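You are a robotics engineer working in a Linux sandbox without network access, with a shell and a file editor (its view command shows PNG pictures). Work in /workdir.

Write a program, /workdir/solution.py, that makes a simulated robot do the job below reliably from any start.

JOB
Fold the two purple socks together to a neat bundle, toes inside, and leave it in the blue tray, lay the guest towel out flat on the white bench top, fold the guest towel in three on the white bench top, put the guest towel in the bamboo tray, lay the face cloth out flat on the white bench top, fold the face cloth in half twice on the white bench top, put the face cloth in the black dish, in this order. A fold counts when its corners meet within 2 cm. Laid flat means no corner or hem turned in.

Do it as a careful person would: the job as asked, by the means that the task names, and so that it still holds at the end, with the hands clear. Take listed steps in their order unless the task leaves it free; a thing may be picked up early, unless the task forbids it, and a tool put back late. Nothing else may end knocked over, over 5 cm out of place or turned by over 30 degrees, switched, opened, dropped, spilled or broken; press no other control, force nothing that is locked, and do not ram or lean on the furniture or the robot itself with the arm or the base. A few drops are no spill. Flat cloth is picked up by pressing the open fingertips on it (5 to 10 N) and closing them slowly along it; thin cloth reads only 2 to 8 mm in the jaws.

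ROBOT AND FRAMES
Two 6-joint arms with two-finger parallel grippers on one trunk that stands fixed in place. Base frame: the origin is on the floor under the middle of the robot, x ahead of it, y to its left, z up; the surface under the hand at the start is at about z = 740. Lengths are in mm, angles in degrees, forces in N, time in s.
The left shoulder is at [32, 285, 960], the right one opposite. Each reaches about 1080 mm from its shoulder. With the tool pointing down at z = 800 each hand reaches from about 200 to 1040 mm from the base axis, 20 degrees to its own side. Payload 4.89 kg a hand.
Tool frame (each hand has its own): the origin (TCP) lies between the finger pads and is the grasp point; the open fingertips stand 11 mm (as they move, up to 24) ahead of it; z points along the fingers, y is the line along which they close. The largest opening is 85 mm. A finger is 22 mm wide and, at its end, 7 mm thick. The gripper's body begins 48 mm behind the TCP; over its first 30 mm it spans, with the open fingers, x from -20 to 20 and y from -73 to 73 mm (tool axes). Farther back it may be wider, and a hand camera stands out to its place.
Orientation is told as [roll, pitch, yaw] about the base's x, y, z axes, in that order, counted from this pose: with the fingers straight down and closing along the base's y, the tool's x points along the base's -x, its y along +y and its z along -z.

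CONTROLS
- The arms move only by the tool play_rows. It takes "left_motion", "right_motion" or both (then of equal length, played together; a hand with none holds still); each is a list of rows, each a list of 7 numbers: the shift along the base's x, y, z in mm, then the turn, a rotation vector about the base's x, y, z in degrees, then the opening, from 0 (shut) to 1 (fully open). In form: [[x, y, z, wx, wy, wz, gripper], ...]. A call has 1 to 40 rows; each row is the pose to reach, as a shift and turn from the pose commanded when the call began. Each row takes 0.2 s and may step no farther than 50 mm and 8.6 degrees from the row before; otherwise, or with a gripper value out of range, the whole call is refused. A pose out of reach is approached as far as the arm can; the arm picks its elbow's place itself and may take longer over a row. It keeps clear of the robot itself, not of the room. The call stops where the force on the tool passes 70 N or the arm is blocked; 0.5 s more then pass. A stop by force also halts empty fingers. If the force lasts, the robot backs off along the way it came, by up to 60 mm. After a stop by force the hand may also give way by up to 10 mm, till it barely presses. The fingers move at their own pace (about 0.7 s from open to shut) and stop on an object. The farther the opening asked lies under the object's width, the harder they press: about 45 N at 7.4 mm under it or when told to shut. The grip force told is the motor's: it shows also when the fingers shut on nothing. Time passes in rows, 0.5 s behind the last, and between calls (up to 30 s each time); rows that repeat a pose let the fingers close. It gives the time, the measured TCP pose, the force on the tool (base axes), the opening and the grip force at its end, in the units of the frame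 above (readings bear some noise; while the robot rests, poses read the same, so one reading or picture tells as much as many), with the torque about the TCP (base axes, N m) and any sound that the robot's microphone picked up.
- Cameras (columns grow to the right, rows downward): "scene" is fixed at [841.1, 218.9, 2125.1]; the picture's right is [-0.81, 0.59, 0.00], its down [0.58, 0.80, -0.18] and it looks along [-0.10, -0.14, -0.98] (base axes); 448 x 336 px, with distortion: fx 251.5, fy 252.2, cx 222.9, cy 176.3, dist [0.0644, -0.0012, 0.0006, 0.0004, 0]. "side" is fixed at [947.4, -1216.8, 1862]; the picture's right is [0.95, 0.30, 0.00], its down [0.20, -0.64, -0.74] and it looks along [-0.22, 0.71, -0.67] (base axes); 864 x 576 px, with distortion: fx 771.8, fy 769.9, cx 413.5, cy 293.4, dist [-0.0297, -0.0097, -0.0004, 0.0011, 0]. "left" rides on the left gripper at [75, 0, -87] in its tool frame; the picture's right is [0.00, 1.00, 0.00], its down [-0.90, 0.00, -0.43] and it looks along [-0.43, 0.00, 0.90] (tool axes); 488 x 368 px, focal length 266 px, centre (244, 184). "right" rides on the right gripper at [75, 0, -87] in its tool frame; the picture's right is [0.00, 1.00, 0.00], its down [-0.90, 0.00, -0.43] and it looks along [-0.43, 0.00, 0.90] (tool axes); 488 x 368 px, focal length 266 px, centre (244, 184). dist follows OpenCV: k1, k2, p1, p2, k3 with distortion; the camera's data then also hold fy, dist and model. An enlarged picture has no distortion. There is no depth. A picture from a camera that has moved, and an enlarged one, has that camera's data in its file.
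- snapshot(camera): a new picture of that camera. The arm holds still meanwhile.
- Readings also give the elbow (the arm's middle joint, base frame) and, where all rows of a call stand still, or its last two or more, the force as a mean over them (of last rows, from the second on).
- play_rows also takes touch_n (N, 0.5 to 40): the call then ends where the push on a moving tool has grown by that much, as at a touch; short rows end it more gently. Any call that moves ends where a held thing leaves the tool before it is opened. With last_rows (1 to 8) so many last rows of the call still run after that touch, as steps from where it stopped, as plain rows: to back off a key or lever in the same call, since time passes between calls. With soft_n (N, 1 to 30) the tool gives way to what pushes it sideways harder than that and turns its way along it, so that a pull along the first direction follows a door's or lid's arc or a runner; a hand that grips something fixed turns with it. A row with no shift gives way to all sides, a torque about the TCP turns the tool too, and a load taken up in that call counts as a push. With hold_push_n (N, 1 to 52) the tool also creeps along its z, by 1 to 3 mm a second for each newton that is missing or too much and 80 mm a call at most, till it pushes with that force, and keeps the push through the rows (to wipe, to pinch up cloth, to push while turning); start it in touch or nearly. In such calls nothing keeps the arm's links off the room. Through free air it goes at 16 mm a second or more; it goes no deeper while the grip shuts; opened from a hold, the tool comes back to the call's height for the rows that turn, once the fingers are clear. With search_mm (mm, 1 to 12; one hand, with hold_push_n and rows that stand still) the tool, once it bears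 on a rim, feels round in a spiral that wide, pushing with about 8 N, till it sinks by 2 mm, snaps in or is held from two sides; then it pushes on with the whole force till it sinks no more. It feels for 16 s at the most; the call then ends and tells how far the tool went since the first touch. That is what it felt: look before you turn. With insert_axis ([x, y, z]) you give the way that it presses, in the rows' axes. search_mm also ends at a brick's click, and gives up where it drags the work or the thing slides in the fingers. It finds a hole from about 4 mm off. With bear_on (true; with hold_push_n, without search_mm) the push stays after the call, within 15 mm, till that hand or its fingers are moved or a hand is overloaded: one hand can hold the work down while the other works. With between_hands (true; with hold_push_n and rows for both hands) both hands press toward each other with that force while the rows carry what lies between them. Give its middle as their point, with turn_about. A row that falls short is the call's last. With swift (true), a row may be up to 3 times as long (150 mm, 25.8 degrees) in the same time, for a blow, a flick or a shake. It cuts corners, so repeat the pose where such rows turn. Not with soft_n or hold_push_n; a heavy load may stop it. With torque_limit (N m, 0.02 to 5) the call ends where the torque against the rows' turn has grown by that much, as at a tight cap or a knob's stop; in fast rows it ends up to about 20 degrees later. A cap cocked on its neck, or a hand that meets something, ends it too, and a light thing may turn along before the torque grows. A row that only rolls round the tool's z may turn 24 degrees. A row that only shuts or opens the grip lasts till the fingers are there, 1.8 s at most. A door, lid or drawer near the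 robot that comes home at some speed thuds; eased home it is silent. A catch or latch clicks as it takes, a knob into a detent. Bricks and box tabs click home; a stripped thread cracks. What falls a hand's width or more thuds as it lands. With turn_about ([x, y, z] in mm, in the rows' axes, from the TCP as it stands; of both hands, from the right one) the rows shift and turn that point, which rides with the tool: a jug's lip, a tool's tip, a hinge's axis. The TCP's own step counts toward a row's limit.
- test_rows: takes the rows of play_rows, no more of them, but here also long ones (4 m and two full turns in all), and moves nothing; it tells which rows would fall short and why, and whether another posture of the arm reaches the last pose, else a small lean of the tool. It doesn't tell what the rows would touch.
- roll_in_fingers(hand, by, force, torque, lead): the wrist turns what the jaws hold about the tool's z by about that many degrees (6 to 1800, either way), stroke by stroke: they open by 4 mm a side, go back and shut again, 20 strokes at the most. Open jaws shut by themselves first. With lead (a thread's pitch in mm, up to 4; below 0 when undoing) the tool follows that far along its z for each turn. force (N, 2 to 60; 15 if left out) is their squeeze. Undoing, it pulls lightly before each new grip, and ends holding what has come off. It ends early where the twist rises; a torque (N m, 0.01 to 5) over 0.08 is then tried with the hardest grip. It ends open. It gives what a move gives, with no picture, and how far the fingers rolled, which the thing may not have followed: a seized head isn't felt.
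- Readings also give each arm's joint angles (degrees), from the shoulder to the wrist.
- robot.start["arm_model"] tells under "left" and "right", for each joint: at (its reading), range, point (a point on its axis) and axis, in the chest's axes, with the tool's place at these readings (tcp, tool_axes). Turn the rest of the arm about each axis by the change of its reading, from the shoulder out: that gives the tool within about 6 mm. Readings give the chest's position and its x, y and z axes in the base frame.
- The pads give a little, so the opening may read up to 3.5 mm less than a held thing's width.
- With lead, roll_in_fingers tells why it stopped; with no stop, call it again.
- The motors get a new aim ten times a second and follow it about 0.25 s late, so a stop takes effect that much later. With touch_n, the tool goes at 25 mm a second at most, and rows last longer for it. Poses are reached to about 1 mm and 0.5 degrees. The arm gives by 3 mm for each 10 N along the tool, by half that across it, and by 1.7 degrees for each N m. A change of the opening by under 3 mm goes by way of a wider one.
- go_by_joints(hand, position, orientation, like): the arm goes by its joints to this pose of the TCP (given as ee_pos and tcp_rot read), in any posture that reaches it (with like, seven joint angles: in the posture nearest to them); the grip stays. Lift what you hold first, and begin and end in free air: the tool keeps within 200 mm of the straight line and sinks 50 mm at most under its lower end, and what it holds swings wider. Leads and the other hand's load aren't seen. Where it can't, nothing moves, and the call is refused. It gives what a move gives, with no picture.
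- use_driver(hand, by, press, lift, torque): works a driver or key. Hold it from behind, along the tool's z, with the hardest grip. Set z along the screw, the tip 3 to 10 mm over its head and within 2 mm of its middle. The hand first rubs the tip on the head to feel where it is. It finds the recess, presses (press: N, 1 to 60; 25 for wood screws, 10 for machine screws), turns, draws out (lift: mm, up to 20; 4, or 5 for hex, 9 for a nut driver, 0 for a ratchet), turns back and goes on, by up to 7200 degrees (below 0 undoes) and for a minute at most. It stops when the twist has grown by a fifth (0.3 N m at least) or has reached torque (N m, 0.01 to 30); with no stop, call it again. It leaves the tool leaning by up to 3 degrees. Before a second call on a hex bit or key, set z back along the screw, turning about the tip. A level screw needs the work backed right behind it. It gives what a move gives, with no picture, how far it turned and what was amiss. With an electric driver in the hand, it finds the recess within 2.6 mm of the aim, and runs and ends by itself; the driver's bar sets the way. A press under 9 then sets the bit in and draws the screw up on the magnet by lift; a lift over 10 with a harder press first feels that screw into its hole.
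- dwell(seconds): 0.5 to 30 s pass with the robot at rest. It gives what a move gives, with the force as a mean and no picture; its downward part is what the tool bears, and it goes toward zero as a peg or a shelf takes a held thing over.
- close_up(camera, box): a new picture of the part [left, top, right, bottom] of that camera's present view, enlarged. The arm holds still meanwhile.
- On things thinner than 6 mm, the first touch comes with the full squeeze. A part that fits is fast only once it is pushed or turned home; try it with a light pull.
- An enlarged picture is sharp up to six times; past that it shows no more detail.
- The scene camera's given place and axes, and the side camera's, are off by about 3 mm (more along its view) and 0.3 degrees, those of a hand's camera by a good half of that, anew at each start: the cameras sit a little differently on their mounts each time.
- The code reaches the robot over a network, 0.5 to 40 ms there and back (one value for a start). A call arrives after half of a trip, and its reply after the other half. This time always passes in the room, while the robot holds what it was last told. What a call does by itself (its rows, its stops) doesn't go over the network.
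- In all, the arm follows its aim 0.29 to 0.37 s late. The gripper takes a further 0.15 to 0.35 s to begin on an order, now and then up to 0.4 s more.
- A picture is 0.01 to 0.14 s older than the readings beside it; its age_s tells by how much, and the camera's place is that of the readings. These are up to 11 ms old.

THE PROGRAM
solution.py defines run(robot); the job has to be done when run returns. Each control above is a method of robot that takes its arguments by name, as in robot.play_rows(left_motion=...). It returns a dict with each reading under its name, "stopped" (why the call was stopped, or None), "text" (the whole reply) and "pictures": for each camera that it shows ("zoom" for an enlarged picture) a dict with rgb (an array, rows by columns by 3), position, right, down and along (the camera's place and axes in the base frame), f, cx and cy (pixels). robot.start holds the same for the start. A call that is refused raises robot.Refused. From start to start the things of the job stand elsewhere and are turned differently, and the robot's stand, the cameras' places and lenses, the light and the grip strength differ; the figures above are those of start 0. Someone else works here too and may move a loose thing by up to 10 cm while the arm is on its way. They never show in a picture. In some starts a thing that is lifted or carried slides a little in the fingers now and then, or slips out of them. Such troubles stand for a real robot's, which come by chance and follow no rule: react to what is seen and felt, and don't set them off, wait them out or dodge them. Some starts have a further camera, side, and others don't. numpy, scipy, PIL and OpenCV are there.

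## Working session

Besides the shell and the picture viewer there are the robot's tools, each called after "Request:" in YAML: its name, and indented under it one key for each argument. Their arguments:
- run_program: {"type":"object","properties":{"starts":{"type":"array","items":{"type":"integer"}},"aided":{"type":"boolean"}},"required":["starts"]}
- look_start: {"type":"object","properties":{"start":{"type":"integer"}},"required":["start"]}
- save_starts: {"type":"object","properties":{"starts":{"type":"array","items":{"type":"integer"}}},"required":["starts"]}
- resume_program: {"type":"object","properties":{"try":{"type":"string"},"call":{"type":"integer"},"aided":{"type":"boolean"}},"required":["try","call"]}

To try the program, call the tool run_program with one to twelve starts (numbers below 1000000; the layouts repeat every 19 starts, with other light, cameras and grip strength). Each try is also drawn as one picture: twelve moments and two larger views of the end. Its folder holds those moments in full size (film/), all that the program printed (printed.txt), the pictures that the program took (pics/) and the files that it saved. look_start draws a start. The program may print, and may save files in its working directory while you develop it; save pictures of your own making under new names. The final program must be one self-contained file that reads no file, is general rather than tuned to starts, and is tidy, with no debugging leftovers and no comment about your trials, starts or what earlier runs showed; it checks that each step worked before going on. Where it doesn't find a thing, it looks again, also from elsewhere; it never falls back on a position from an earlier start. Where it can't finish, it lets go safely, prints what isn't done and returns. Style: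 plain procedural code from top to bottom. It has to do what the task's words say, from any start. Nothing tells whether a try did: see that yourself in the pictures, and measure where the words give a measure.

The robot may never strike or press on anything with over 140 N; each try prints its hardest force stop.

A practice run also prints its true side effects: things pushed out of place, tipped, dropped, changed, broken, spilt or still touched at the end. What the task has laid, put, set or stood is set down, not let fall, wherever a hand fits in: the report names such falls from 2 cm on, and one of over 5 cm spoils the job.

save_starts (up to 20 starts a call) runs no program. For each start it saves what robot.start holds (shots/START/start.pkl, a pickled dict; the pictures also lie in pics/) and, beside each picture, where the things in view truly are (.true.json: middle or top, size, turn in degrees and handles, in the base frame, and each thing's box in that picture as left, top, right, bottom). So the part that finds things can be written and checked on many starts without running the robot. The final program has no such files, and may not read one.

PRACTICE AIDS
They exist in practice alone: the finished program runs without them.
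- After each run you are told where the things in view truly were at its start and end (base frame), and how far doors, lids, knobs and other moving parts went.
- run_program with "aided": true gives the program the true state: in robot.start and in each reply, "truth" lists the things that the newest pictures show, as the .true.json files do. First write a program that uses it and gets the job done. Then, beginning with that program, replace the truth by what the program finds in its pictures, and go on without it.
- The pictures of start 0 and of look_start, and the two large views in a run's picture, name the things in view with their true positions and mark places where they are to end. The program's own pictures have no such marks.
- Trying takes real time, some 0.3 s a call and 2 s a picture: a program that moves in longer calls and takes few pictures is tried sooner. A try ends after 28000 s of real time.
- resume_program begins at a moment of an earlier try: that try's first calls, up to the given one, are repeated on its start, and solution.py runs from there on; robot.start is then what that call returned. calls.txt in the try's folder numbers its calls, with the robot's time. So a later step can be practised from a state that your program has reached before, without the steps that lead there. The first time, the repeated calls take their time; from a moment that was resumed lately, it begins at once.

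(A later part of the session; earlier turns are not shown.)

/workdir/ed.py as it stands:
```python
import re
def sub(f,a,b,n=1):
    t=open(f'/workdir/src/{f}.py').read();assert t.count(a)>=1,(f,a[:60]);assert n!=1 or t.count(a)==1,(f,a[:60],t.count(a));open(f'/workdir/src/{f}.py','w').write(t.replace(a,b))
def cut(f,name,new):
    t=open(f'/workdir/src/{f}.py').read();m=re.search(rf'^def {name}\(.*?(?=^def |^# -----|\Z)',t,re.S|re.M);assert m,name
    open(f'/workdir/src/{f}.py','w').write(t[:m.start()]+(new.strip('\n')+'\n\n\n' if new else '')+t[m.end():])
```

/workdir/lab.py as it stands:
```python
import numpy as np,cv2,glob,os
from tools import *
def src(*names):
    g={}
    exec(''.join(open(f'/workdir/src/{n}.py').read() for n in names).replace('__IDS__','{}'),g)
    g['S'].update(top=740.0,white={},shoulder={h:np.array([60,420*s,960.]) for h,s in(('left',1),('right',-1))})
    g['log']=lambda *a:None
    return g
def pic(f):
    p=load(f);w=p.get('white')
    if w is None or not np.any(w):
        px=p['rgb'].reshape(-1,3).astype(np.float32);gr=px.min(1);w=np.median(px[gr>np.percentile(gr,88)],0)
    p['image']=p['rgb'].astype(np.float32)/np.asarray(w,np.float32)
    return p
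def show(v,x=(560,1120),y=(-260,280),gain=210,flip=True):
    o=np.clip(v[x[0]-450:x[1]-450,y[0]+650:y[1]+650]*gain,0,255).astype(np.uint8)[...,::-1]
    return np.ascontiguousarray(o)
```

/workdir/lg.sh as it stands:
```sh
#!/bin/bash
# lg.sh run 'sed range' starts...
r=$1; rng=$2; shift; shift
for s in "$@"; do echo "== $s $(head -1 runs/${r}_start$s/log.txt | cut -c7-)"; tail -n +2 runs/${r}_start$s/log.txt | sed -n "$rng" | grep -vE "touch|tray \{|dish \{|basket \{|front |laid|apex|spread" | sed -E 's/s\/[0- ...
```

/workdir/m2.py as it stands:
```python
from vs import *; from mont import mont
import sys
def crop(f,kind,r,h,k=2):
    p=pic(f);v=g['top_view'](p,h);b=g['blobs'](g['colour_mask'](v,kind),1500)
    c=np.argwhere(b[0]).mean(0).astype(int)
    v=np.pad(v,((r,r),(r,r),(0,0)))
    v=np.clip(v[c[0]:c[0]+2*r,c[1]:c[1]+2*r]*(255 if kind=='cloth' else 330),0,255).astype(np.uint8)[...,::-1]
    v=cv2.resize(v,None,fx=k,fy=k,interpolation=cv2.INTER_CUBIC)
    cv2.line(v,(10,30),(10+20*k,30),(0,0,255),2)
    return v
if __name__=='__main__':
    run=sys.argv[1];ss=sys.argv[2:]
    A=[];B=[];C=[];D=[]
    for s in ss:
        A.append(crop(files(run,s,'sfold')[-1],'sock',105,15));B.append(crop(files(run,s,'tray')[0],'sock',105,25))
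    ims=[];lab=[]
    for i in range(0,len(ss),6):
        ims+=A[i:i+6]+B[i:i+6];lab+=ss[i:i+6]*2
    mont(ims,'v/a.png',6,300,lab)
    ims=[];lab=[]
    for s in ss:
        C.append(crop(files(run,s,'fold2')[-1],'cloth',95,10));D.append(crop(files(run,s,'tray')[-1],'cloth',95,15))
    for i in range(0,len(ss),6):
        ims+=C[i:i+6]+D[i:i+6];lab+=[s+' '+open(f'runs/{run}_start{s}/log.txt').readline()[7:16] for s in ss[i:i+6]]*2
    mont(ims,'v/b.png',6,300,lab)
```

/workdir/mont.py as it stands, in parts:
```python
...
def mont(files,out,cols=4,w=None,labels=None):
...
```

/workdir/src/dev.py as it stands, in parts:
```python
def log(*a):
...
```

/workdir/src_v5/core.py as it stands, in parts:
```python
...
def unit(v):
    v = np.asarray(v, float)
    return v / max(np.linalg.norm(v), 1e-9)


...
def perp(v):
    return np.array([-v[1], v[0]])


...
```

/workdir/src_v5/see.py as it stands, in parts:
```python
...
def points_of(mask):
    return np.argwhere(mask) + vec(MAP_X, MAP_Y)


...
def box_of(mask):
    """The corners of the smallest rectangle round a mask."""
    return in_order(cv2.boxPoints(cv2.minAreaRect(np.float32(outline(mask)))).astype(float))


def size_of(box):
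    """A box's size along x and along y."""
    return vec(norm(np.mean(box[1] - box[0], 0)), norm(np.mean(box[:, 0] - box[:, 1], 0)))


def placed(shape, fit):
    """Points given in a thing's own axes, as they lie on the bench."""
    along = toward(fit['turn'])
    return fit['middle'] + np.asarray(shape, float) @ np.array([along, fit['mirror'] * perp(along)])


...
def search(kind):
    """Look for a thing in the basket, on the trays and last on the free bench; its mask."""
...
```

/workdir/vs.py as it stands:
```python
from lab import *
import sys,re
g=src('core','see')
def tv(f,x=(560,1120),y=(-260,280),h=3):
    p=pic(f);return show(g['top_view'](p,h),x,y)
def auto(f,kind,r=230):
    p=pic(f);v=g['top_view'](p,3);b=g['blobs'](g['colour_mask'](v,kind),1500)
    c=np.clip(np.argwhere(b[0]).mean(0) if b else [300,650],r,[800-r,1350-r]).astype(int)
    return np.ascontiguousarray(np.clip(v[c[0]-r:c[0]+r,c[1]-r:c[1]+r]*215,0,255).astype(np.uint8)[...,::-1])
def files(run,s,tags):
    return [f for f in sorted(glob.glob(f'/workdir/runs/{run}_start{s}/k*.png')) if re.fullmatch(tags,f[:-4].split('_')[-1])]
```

```bash
cd /workdir && cat > t.py <<'E'
from ed import *
sub('see','''def placed(shape, fit):''','''def spans_of(mask):
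    """A mask's length along x by its right and left side, and along y by its near and far side."""
    box = box_of(mask)
    along = unit(box[1, 0] - box[0, 0])
    local = (points_of(mask) - box[0, 1]) @ np.array([along, perp(along)]).T
    return np.array([[np.ptp(local[np.abs(local[:, 1 - k] - at) < 6, k]) + 1 for at in (24, size_of(box)[1 - k] - 24)] for k in (0, 1)])


def placed(shape, fit):''')
E
python t.py; cat > an2.py <<'E'
from vs import *
from scipy.ndimage import map_coordinates,gaussian_filter1d
G=g
def prof(v,box,at):
    along=G['unit'](box[1,0]-box[0,0]);pp=G['perp'](along)
    s=np.arange(-10,300,0.5);P=box[0,1]+s[:,None,None]*along+(at+np.arange(-6,7))[None,:,None]*pp
    return s,map_coordinates(v[...,1],[P[...,0]-450,P[...,1]+650],order=1).mean(1)
for d in sorted(sum((glob.glob(f'/workdir/runs/{r}_start*') for r in sys.argv[1:]),[])):
    run,s=d.split('/')[-1].split('_start');out=''
    for f in files(run,s,'fold1|fold2|tray'):
        tag=f[:-4].split('_')[-1];h={'fold1':6,'fold2':10,'tray':15}[tag]
        v=G['top_view'](pic(f),h);b=G['blobs'](G['colour_mask'](v,'towel'),30000)
        if not b or tag!='tray' and abs(np.argwhere(b[0]).mean(0)[1]-650)>100:continue
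        m=b[0];box=G['box_of'](m);sp=G['spans_of'](m);sz=G['size_of'](box);e=[]
        for k,at in enumerate((24,sz[1]-24)):
            t,p=prof(v,box,at);dip=gaussian_filter1d(p,8)-gaussian_filter1d(p,1.5)
            t2,q=prof(np.dstack([m*1.]*3),box,at);a,z=t[q>0.5][[0,-1]]
            if tag=='fold1':w=(t>100)&(t<170);e.append(z-t[w][np.argmax(dip[w])]-140)
            else:w=(t>a+3)&(t<a+40);e.append(t[w][np.argmax(dip[w])]-a)
        out+=f' |{tag} X {sp[0].round(1)} Y {sp[1].round(0)} {"e1" if tag=="fold1" else "d"} {np.round(e)}'
    if out:print(s,out)
E
python an2.py 011 014
```

```text
102  |fold1 X [277.7 274.2] Y [286. 277.] e1 [ 6. -4.] |fold2 X [144.  142.5] Y [276. 287.] d [15. 12.] |tray X [148.2 137.4] Y [283. 285.] d [16. 12.]
106  |fold1 X [285.3 277.1] Y [285. 279.] e1 [14.  4.] |fold2 X [146.  138.1] Y [282. 286.] d [8. 4.] |tray X [148.1 137.1] Y [292. 283.] d [14. 16.]
108  |fold1 X [279.2 285.2] Y [286. 277.] e1 [ 8. 21.] |fold2 X [143. 151.] Y [280. 284.] d [ 4. 18.] |tray X [140.9 149.7] Y [284. 278.] d [18. 17.]
111  |fold1 X [276. 284.] Y [285. 276.] e1 [ 7. 12.] |fold2 X [142.  144.9] Y [285. 284.] d [4. 4.] |tray X [136.5 141.8] Y [287. 286.] d [ 6. 22.]
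95  |fold1 X [279.3 278.3] Y [285. 277.] e1 [16. 10.] |fold2 X [142.2 138.4] Y [284. 287.] d [ 7. 18.] |tray X [143.2 140.5] Y [286. 285.] d [36. 30.]
97  |fold1 X [283.4 277.4] Y [287. 276.] e1 [11.  3.] |fold2 X [145.3 142.2] Y [282. 287.] d [12. 11.] |tray X [145.5 140.4] Y [285. 285.] d [12.  9.]
99  |fold1 X [278.6 273.2] Y [285. 276.] e1 [12. -2.] |fold2 X [146.1 136.6] Y [282. 295.] d [14.  6.] |tray X [140.4 128.2] Y [285. 281.] d [12. 10.]
200  |fold1 X [284.1 285.2] Y [289. 280.] e1 [ 9. 11.] |fold2 X [146. 147.] Y [284. 290.] d [ 9. 10.] |tray X [149.6 143.9] Y [288. 285.] d [14.  8.]
201  |fold1 X [288.2 282.1] Y [286. 279.] e1 [26. 10.] |fold2 X [149.1 147.1] Y [281. 285.] d [16. 14.] |tray X [132.2 145.6] Y [286. 289.] d [10. 12.]
202  |fold1 X [274.2 272.1] Y [284. 276.] e1 [ 0. -4.] |fold2 X [140. 136.] Y [278. 287.] d [9. 4.] |tray X [137.3 137.8] Y [283. 280.] d [18. 26.]
203  |fold1 X [277.4 285.4] Y [287. 276.] e1 [14. 12.] |fold2 X [146.2 142.2] Y [283. 288.] d [5. 4.] |tray X [149.  139.1] Y [288. 285.] d [ 8. 15.]
204  |fold1 X [285.8 283.2] Y [284. 278.] e1 [14. 10.] |fold2 X [146.2 143.5] Y [281. 285.] d [10.  8.] |tray X [138.  136.1] Y [286. 281.] d [10. 16.]
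205  |fold1 X [282.4 279.5] Y [287. 277.] e1 [18.  8.] |fold1 X [279.5 284.9] Y [287. 279.] e1 [14. 12.] |fold2 X [151.6 142.7] Y [287. 286.] d [18.  7.] |tray X [150.3 140.6] Y [291. 283.] d [18. 39.]
206  |fold1 X [285. 275.] Y [285. 276.] e1 [14.  4.] |fold2 X [147.2 150.3] Y [283. 284.] d [12. 20.] |tray X [133.7 149. ] Y [283. 283.] d [14. 16.]
207  |fold1 X [285.1 281.1] Y [289. 278.] e1 [12.  8.] |fold2 X [145. 142.] Y [290. 288.] d [9. 4.] |tray X [144.3 140.2] Y [285. 287.] d [ 8. 34.]
208  |fold1 X [267. 275.] Y [286. 280.] e1 [-14.  -4.] |fold2 X [143.2 144.2] Y [286. 289.] d [20. 21.] |tray X [118.1 143.6] Y [284. 283.] d [20. 18.]
209  |fold1 X [286.2 284.4] Y [284. 278.] e1 [17. 12.] |fold2 X [150.2 143.4] Y [284. 285.] d [20.  6.] |tray X [141.6 140.8] Y [281. 283.] d [14.  4.]
211  |fold1 X [274. 277.] Y [287. 277.] e1 [2. 5.] |fold2 X [143.  150.1] Y [284. 286.] d [10. 24.] |tray X [153.6 146.2] Y [279. 283.] d [29. 18.]
```

```bash
cd /workdir && cat > an3.py <<'E'
from vs import *
G=g
for d in sorted(sum((glob.glob(f'/workdir/runs/{r}_start*') for r in sys.argv[1:]),[])):
    run,s=d.split('/')[-1].split('_start');out=''
    for f in files(run,s,'fold1|fold2|tray'):
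        tag=f[:-4].split('_')[-1];h={'fold1':6,'fold2':12,'tray':17}[tag]
        v=G['top_view'](pic(f),h);b=G['blobs'](G['colour_mask'](v,'cloth'),14000)
        if not b:continue
        sp=G['spans_of'](b[0])
        out+=f' |{tag} X {sp[0].round()} Y {sp[1].round(0)}'
    if out:print(s,open(d+'/log.txt').readline()[7:16],out)
E
python an3.py 012 014
```

```text
100 over: 9,   |fold1 X [136. 136.] Y [274. 276.] |fold2 X [142. 137.] Y [147. 140.] |tray X [138. 137.] Y [143. 140.]
101 over: 5,   |fold1 X [136. 136.] Y [270. 274.] |fold2 X [137. 139.] Y [144. 139.] |tray X [146. 140.] Y [147. 140.]
103 over: 9,   |fold1 X [137. 136.] Y [275. 278.] |fold2 X [138. 139.] Y [145. 143.] |tray X [139. 140.] Y [148. 141.]
104 over: 9,   |fold1 X [136. 136.] Y [273. 275.] |fold2 X [141. 139.] Y [147. 144.] |tray X [142. 139.] Y [151. 141.]
105 over: 9,   |fold1 X [136. 135.] Y [271. 273.] |fold2 X [137. 139.] Y [148. 139.] |tray X [142. 138.] Y [148. 141.]
107 over: 9,   |fold1 X [135. 135.] Y [272. 271.] |fold2 X [140. 137.] Y [142. 137.] |tray X [147. 140.] Y [144. 134.]
109 over: 9,   |fold1 X [135. 135.] Y [270. 274.] |fold2 X [138. 137.] Y [147. 143.] |tray X [136. 138.] Y [150. 143.]
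110 over: 5,   |fold1 X [135. 135.] Y [270. 273.] |fold2 X [138. 141.] Y [143. 140.] |tray X [139. 143.] Y [147. 142.]
112 over: 5,   |fold1 X [135. 136.] Y [266. 273.] |fold2 X [136. 137.] Y [142. 136.] |tray X [141. 141.] Y [146. 137.]
113 over: 9,   |fold1 X [134. 135.] Y [268. 273.] |fold2 X [138. 141.] Y [143. 140.] |tray X [143. 142.] Y [140. 138.]
96 over: 9,   |fold1 X [135. 137.] Y [271. 274.] |fold2 X [142. 138.] Y [143. 137.] |tray X [140. 138.] Y [142. 138.]
98 over: 5,   |fold1 X [135. 135.] Y [268. 273.] |fold2 X [139. 137.] Y [143. 133.] |tray X [138. 138.] Y [146. 136.]
200 over: 0,   |fold1 X [137. 137.] Y [279. 276.] |fold2 X [141. 141.] Y [144. 139.] |tray X [140. 139.] Y [147. 139.]
201 over: 4,   |fold1 X [136. 137.] Y [279. 278.] |fold2 X [137. 138.] Y [147. 142.] |tray X [141. 140.] Y [150. 141.]
202 over: 0,   |fold1 X [134. 135.] Y [272. 272.] |fold2 X [136. 137.] Y [135. 137.] |tray X [143. 137.] Y [140. 135.]
204 over: 0,   |fold1 X [136. 135.] Y [277. 276.] |fold2 X [140. 135.] Y [139. 137.] |tray X [143. 137.] Y [143. 136.]
205 over: 4,   |fold1 X [136. 135.] Y [276. 277.] |fold2 X [138. 138.] Y [146. 141.] |tray X [138. 140.] Y [149. 142.]
206 over: -5,  |fold1 X [136. 134.] Y [266. 275.] |fold2 X [139. 137.] Y [139. 133.] |tray X [141. 139.] Y [141. 133.]
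207 over: 0,   |fold1 X [137. 137.] Y [275. 277.] |fold2 X [136. 137.] Y [144. 142.] |tray X [145. 137.] Y [146. 142.]
208 over: 0,   |fold1 X [137. 133.] Y [277. 276.] |fold2 X [137. 138.] Y [139. 138.] |tray X [138. 140.] Y [148. 138.]
209 over: -5,  |fold1 X [135. 140.] Y [274. 274.] |fold2 X [139. 133.] Y [135. 134.] |tray X [140. 134.] Y [141. 135.]
211 over: 0,   |fold1 X [135. 135.] Y [275. 276.] |fold2 X [138. 134.] Y [139. 137.] |tray X [139. 137.] Y [143. 137.]
```

```bash
cd /workdir && W=900 ./lg.sh 014 '1,60p' 210; cat > t.py <<'E'
from vs import *; from mont import mont
from m2 import crop
ims=[];lab=[]
ss=[202,205,207,208,209,211,210]
for tag,h,i in (('sfold',15,-1),('tray',25,0)):
  for s in ss:
    fs=files('014',s,tag)
    ims.append(crop(fs[1 if s==210 and tag=='sfold' else i],'sock',125,h));lab.append(f'{s}')
mont(ims,'v/a.png',7,270,lab)
E
python t.py
```

```text
== 210 {over: 0, high: 45, ahead: 25, lax: 1, most: 15, drop: right, at: 2}
6: socks {[937,-7],71,-1,1} {[659,-31],96,1,1} 68766 291 34403|6: effort 6.7 1.3|18: l4.4|18: r3.1|22: DROPPED|40: socks {[937,-6],71,-1,1} {[959,2],78,-1,0.9} 38390 32 2686|40: fold right [817,-162] 135 turn 0|50: r2.4|60: fold left [951,177] 134 turn 0|69: l2.6|77: bundle [141,160] 16780|93: l4.4|100: in tray [703,513,747] [0.1,0.6,1.6]|104: share 65|104: bundle [158,220] 19903|104: RETRY the bundle has come apart|129: l5.1|152: socks {[697,94],229,-1,0.4} {[718,79],252,-1,0.4} 15273 29 1136|160: l5.6|175: socks {[826,136],330,1,0.6} {[806,154],21,-1,0.6} 28791 45 5773|193: l3.2|212: socks {[798,163],165,-1,0.7} {[831,109],201,-1,0.6} 34286 119 8534|227: l2.7|244: socks {[758,155],1.5,1,0.7} {[755,159],343,-1,0.7} 29916 31 3318|259: l3|276: socks {[839,147],333,1,0.7} {[794,146],143,-1,0.6} 28949 54 4392|293: l3.5|311: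 socks {[823,121],335,1,0.8} {[785,137],1.5,1,0.7} 30666 30 1507|320
```

View /workdir/v/a.png

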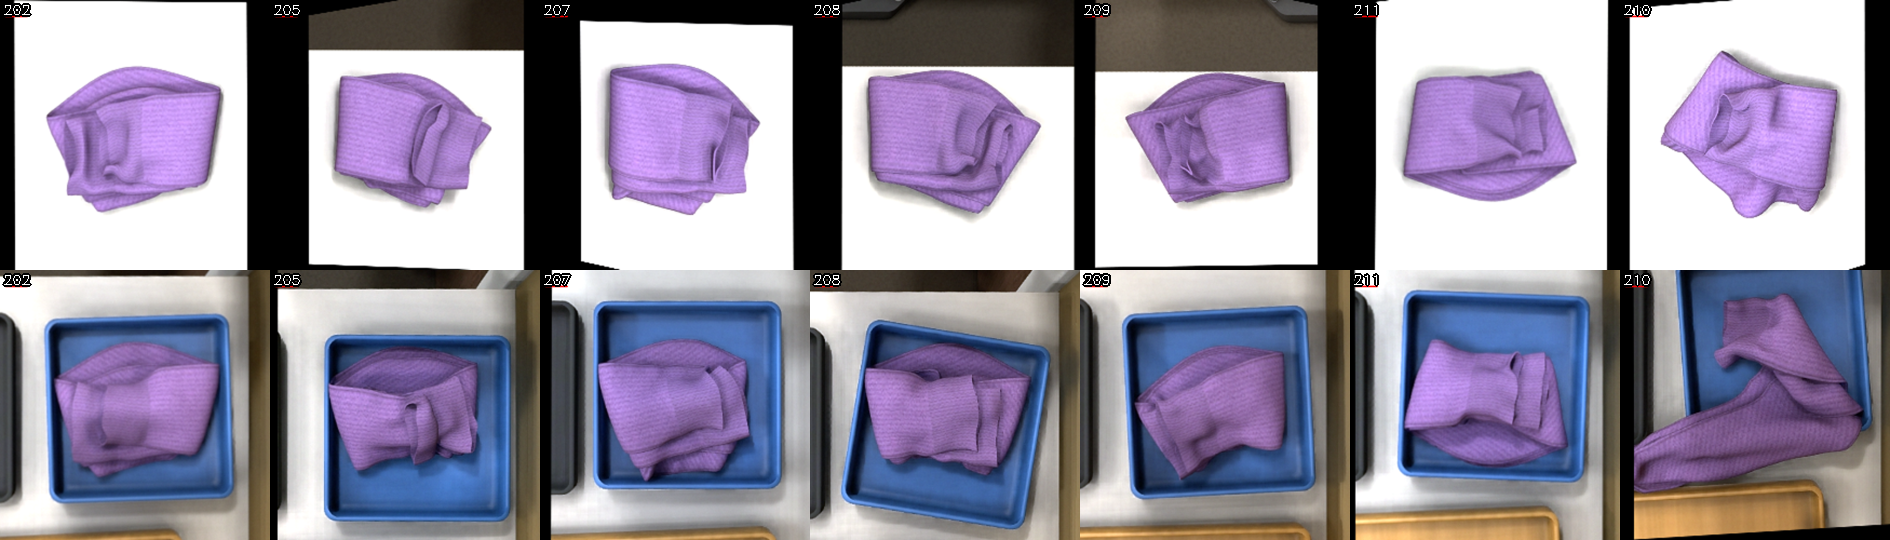

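```bash
cd /workdir && for d in runs/01[1-4]_start*; do grep -A7 -m1 " bundle \[" $d/log.txt | grep -E "touch|PINCH" | sed -E 's/.*touch left \[([0-9.]+), ([-0-9.]+).*felt ([-0-9.]+).*/x \1 felt \3/; s/.*PINCH left f ([-0-9.]+) w ([0-9.]+).*/f \1 w \2/' | tr '\n' ' '; echo ${d:5}; done | grep felt | sort -k8 -n | column -c 200
```

```text
bash: column: command not found
```

```bash
cd /workdir && for d in runs/01[1-4]_start*; do grep -A7 -m1 " bundle \[" $d/log.txt | grep -E "touch|PINCH" | sed -E 's/.*touch left \[([0-9.]+), ([-0-9.]+).*felt ([-0-9.]+).*/x \1 felt \3/; s/.*PINCH left f ([-0-9.]+) w ([0-9.]+).*/f \1 w \2/' | tr '\n' ' '; echo ${d:5}; done | grep felt | sort -k8 -n | paste - - -
```

```text
x 967.6 felt 7.7 f 6.4 w 4.4 014_start210	x 961.5 felt 9.9 f 7.6 w 4.9 013_start1	x 959.5 felt 10.2 f 7.9 w 6.3 012_start96
x 744.0 felt 12.0 f 8.2 w 9.0 014_start211	x 643.9 felt 11.3 f 7.0 w 9.2 014_start209	x 741.6 felt 12.8 f 6.5 w 9.2 013_start9
x 856.5 felt 10.6 f 7.8 w 9.3 012_start109	x 742.1 felt 12.9 f 8.5 w 9.4 011_start108	x 878.9 felt 11.6 f 8.4 w 9.4 012_start112
x 747.5 felt 12.1 f 9.0 w 9.8 012_start104	x 646.0 felt 11.0 f 8.4 w 10.3 014_start208	x 657.1 felt 11.6 f 8.9 w 10.4 012_start113
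x 642.9 felt 10.4 f 12.4 w 10.6 013_start0	x 725.3 felt 12.1 f 8.1 w 10.6 012_start100	x 647.1 felt 12.1 f 8.1 w 10.7 011_start99
x 660.4 felt 13.7 f 6.5 w 10.7 014_start205	x 720.0 felt 12.2 f 8.2 w 10.8 012_start103	x 648.4 felt 11.9 f 10.6 w 10.9 011_start95
x 663.5 felt 13.8 f 8.5 w 11.1 012_start110	x 860.3 felt 11.6 f 8.6 w 11.2 011_start102	x 648.1 felt 9.0 f 8.9 w 11.4 011_start106
x 863.7 felt 9.7 f 5.5 w 11.9 012_start98	x 870.2 felt 9.1 f 8.9 w 11.9 014_start204	x 739.6 felt 9.8 f 8.4 w 12.3 011_start97
x 878.6 felt 8.9 f 7.7 w 12.3 014_start200	x 743.0 felt 14.1 f 8.3 w 12.4 014_start206	x 860.2 felt 9.4 f 9.1 w 12.4 012_start107
x 883.3 felt 11.4 f 7.0 w 12.4 012_start105	x 641.7 felt 10.2 f 6.9 w 12.9 014_start201	x 858.2 felt 10.8 f 6.3 w 13.3 014_start202
x 859.8 felt 8.7 f 9.4 w 13.3 012_start101	x 739.9 felt 9.8 f 8.0 w 13.4 011_start111	x 882.0 felt 10.2 f 8.4 w 13.6 014_start207
```

```bash
cd /workdir && cat > an4.py <<'E'
import re,glob,numpy as np
for d in sorted(glob.glob('runs/01[2-4]_start*')):
    L=open(d+'/log.txt').read().split('\n')
    i=[k for k,l in enumerate(L) if ' effort ' in l][0]
    f=re.findall(r'middle: \[([-0-9.]+), ([-0-9.]+)\], turn: ([-0-9.]+), mirror: (-?1)',L[i-1]);e=list(map(float,L[i].split()[-2:]))
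    hx=[float(x)-41*int(m)*np.sin(np.radians(float(t))) for x,y,t,m in f]
    w=[re.search(r' w ([0-9.]+)',l)[1] for l in L[i:i+6] if 'PINCH' in l]
    lean=[re.search(r'lean (.*)',l)[1] for l in L[i:i+6] if 'touch' in l][:2]
    up=int(e[1]<e[0])
    if max(hx)>900:print(d[5:],'upper heel %.0f mid %s'%(hx[up],f[up][0]),'lower heel %.0f mid %s'%(hx[1-up],f[1-up][0]),'eff',e[up],e[1-up],w,lean)
E
python an4.py; grep -A7 -m1 " bundle \[" runs/014_start210/log.txt runs/013_start1/log.txt runs/012_start96/log.txt | grep touch
```

```text
012_start100 upper heel 981 mid 940.0 lower heel 769 mid 729.0 eff 8.6 8.8 ['3.3', '3.9'] ['[4.6, 0.5]', '[4.8, -0.9]']
012_start103 upper heel 981 mid 940.0 lower heel 767 mid 728.0 eff 1.1 5.0 ['4.8', '3.4'] ['[4.9, 0.7]', '[4.9, -0.7]']
012_start104 upper heel 981 mid 941.0 lower heel 770 mid 730.0 eff 1.1 1.3 ['4.8', '3.2'] ['[5.0, 0.3]', '[4.8, -1.3]']
012_start110 upper heel 978 mid 938.0 lower heel 620 mid 659.0 eff 6.7 8.8 ['4.1', '3.7'] ['[4.9, 1.0]', '[4.8, -0.4]']
012_start113 upper heel 975 mid 935.0 lower heel 618 mid 657.0 eff 6.7 7.0 ['6.0', '3.7'] ['[4.6, 0.7]', '[4.8, -0.6]']
012_start96 upper heel 617 mid 658.0 lower heel 977 mid 938.0 eff 1.3 4.8 ['4.8', '2.4'] ['[-4.8, 0.3]', '[-5.1, -0.8]']
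013_start0 upper heel 975 mid 935.0 lower heel 620 mid 659.0 eff 2.9 5.1 ['3.8', '3.9'] ['[4.9, -0.3]', '[4.6, -1.2]']
013_start1 upper heel 620 mid 661.0 lower heel 977 mid 938.0 eff 1.3 6.7 ['4.3', '3.2'] ['[-4.5, 0.7]', '[-4.9, -0.6]']
013_start11 upper heel 981 mid 940.0 lower heel 622 mid 661.0 eff 1.1 1.3 ['4.3', '3.6'] ['[4.9, 0.8]', '[4.7, -0.5]']
013_start13 upper heel 977 mid 936.0 lower heel 765 mid 725.0 eff 1.1 1.3 ['2.6', '3.1'] ['[5.0, 0.5]', '[5.0, -0.6]']
013_start2 upper heel 977 mid 937.0 lower heel 769 mid 728.0 eff 1.1 6.9 ['3.7', '3.1'] ['[4.7, 1.0]', '[4.9, -0.4]']
013_start4 upper heel 618 mid 657.0 lower heel 975 mid 936.0 eff 5.1 29.1 ['4.4', '2.9'] ['[-4.9, 1.2]', '[-5.0, 0.2]']
013_start5 upper heel 981 mid 940.0 lower heel 766 mid 727.0 eff 6.7 6.9 ['3.2', '5.0'] ['[4.8, 0.4]', '[4.9, -0.9]']
013_start9 upper heel 976 mid 936.0 lower heel 767 mid 727.0 eff 1.1 1.3 ['2.9', '2.9'] ['[5.0, 0.0]', '[4.6, -1.2]']
014_start201 upper heel 980 mid 939.0 lower heel 620 mid 659.0 eff 1.1 1.3 ['3.5', '2.7'] ['[4.5, 0.9]', '[4.9, -0.4]']
014_start203 upper heel 976 mid 935.0 lower heel 764 mid 724.0 eff 1.1 1.3 ['3.5', '3.9'] ['[4.8, 0.5]', '[5.2, -0.8]']
014_start205 upper heel 978 mid 938.0 lower heel 619 mid 658.0 eff 6.7 8.8 ['3.0', '3.7'] ['[4.7, 0.7]', '[4.8, -0.4]']
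014_start206 upper heel 977 mid 938.0 lower heel 770 mid 729.0 eff 1.1 1.3 ['3.2', '3.6'] ['[4.8, -0.4]', '[4.7, -1.5]']
014_start208 upper heel 981 mid 941.0 lower heel 623 mid 662.0 eff 1.1 7.0 ['2.6', '2.7'] ['[4.4, 0.9]', '[4.7, -0.5]']
014_start209 upper heel 978 mid 938.0 lower heel 621 mid 660.0 eff 2.9 5.1 ['4.1', '4.0'] ['[4.9, 0.4]', '[5.1, -0.9]']
014_start210 upper heel 618 mid 659.0 lower heel 976 mid 937.0 eff 1.3 6.7 ['4.4', '3.1'] ['[-4.9, 0.8]', '[-4.8, -0.5]']
014_start211 upper heel 980 mid 940.0 lower heel 771 mid 730.0 eff 1.1 6.9 ['3.1', '4.9'] ['[4.6, 0.9]', '[5.0, -0.4]']
runs/014_start210/log.txt-90s/620: touch left [967.6, -13.1, 747.1] 1.9 felt 7.7 lean [19.7, -9.6]
runs/013_start1/log.txt-79s/544: touch left [961.5, -11.3, 749.3] 1.9 felt 9.9 lean [18.7, -8.9]
runs/012_start96/log.txt-80s/547: touch left [959.5, -9.2, 749.6] 2.1 felt 10.2 lean [17.6, -8.8]
```

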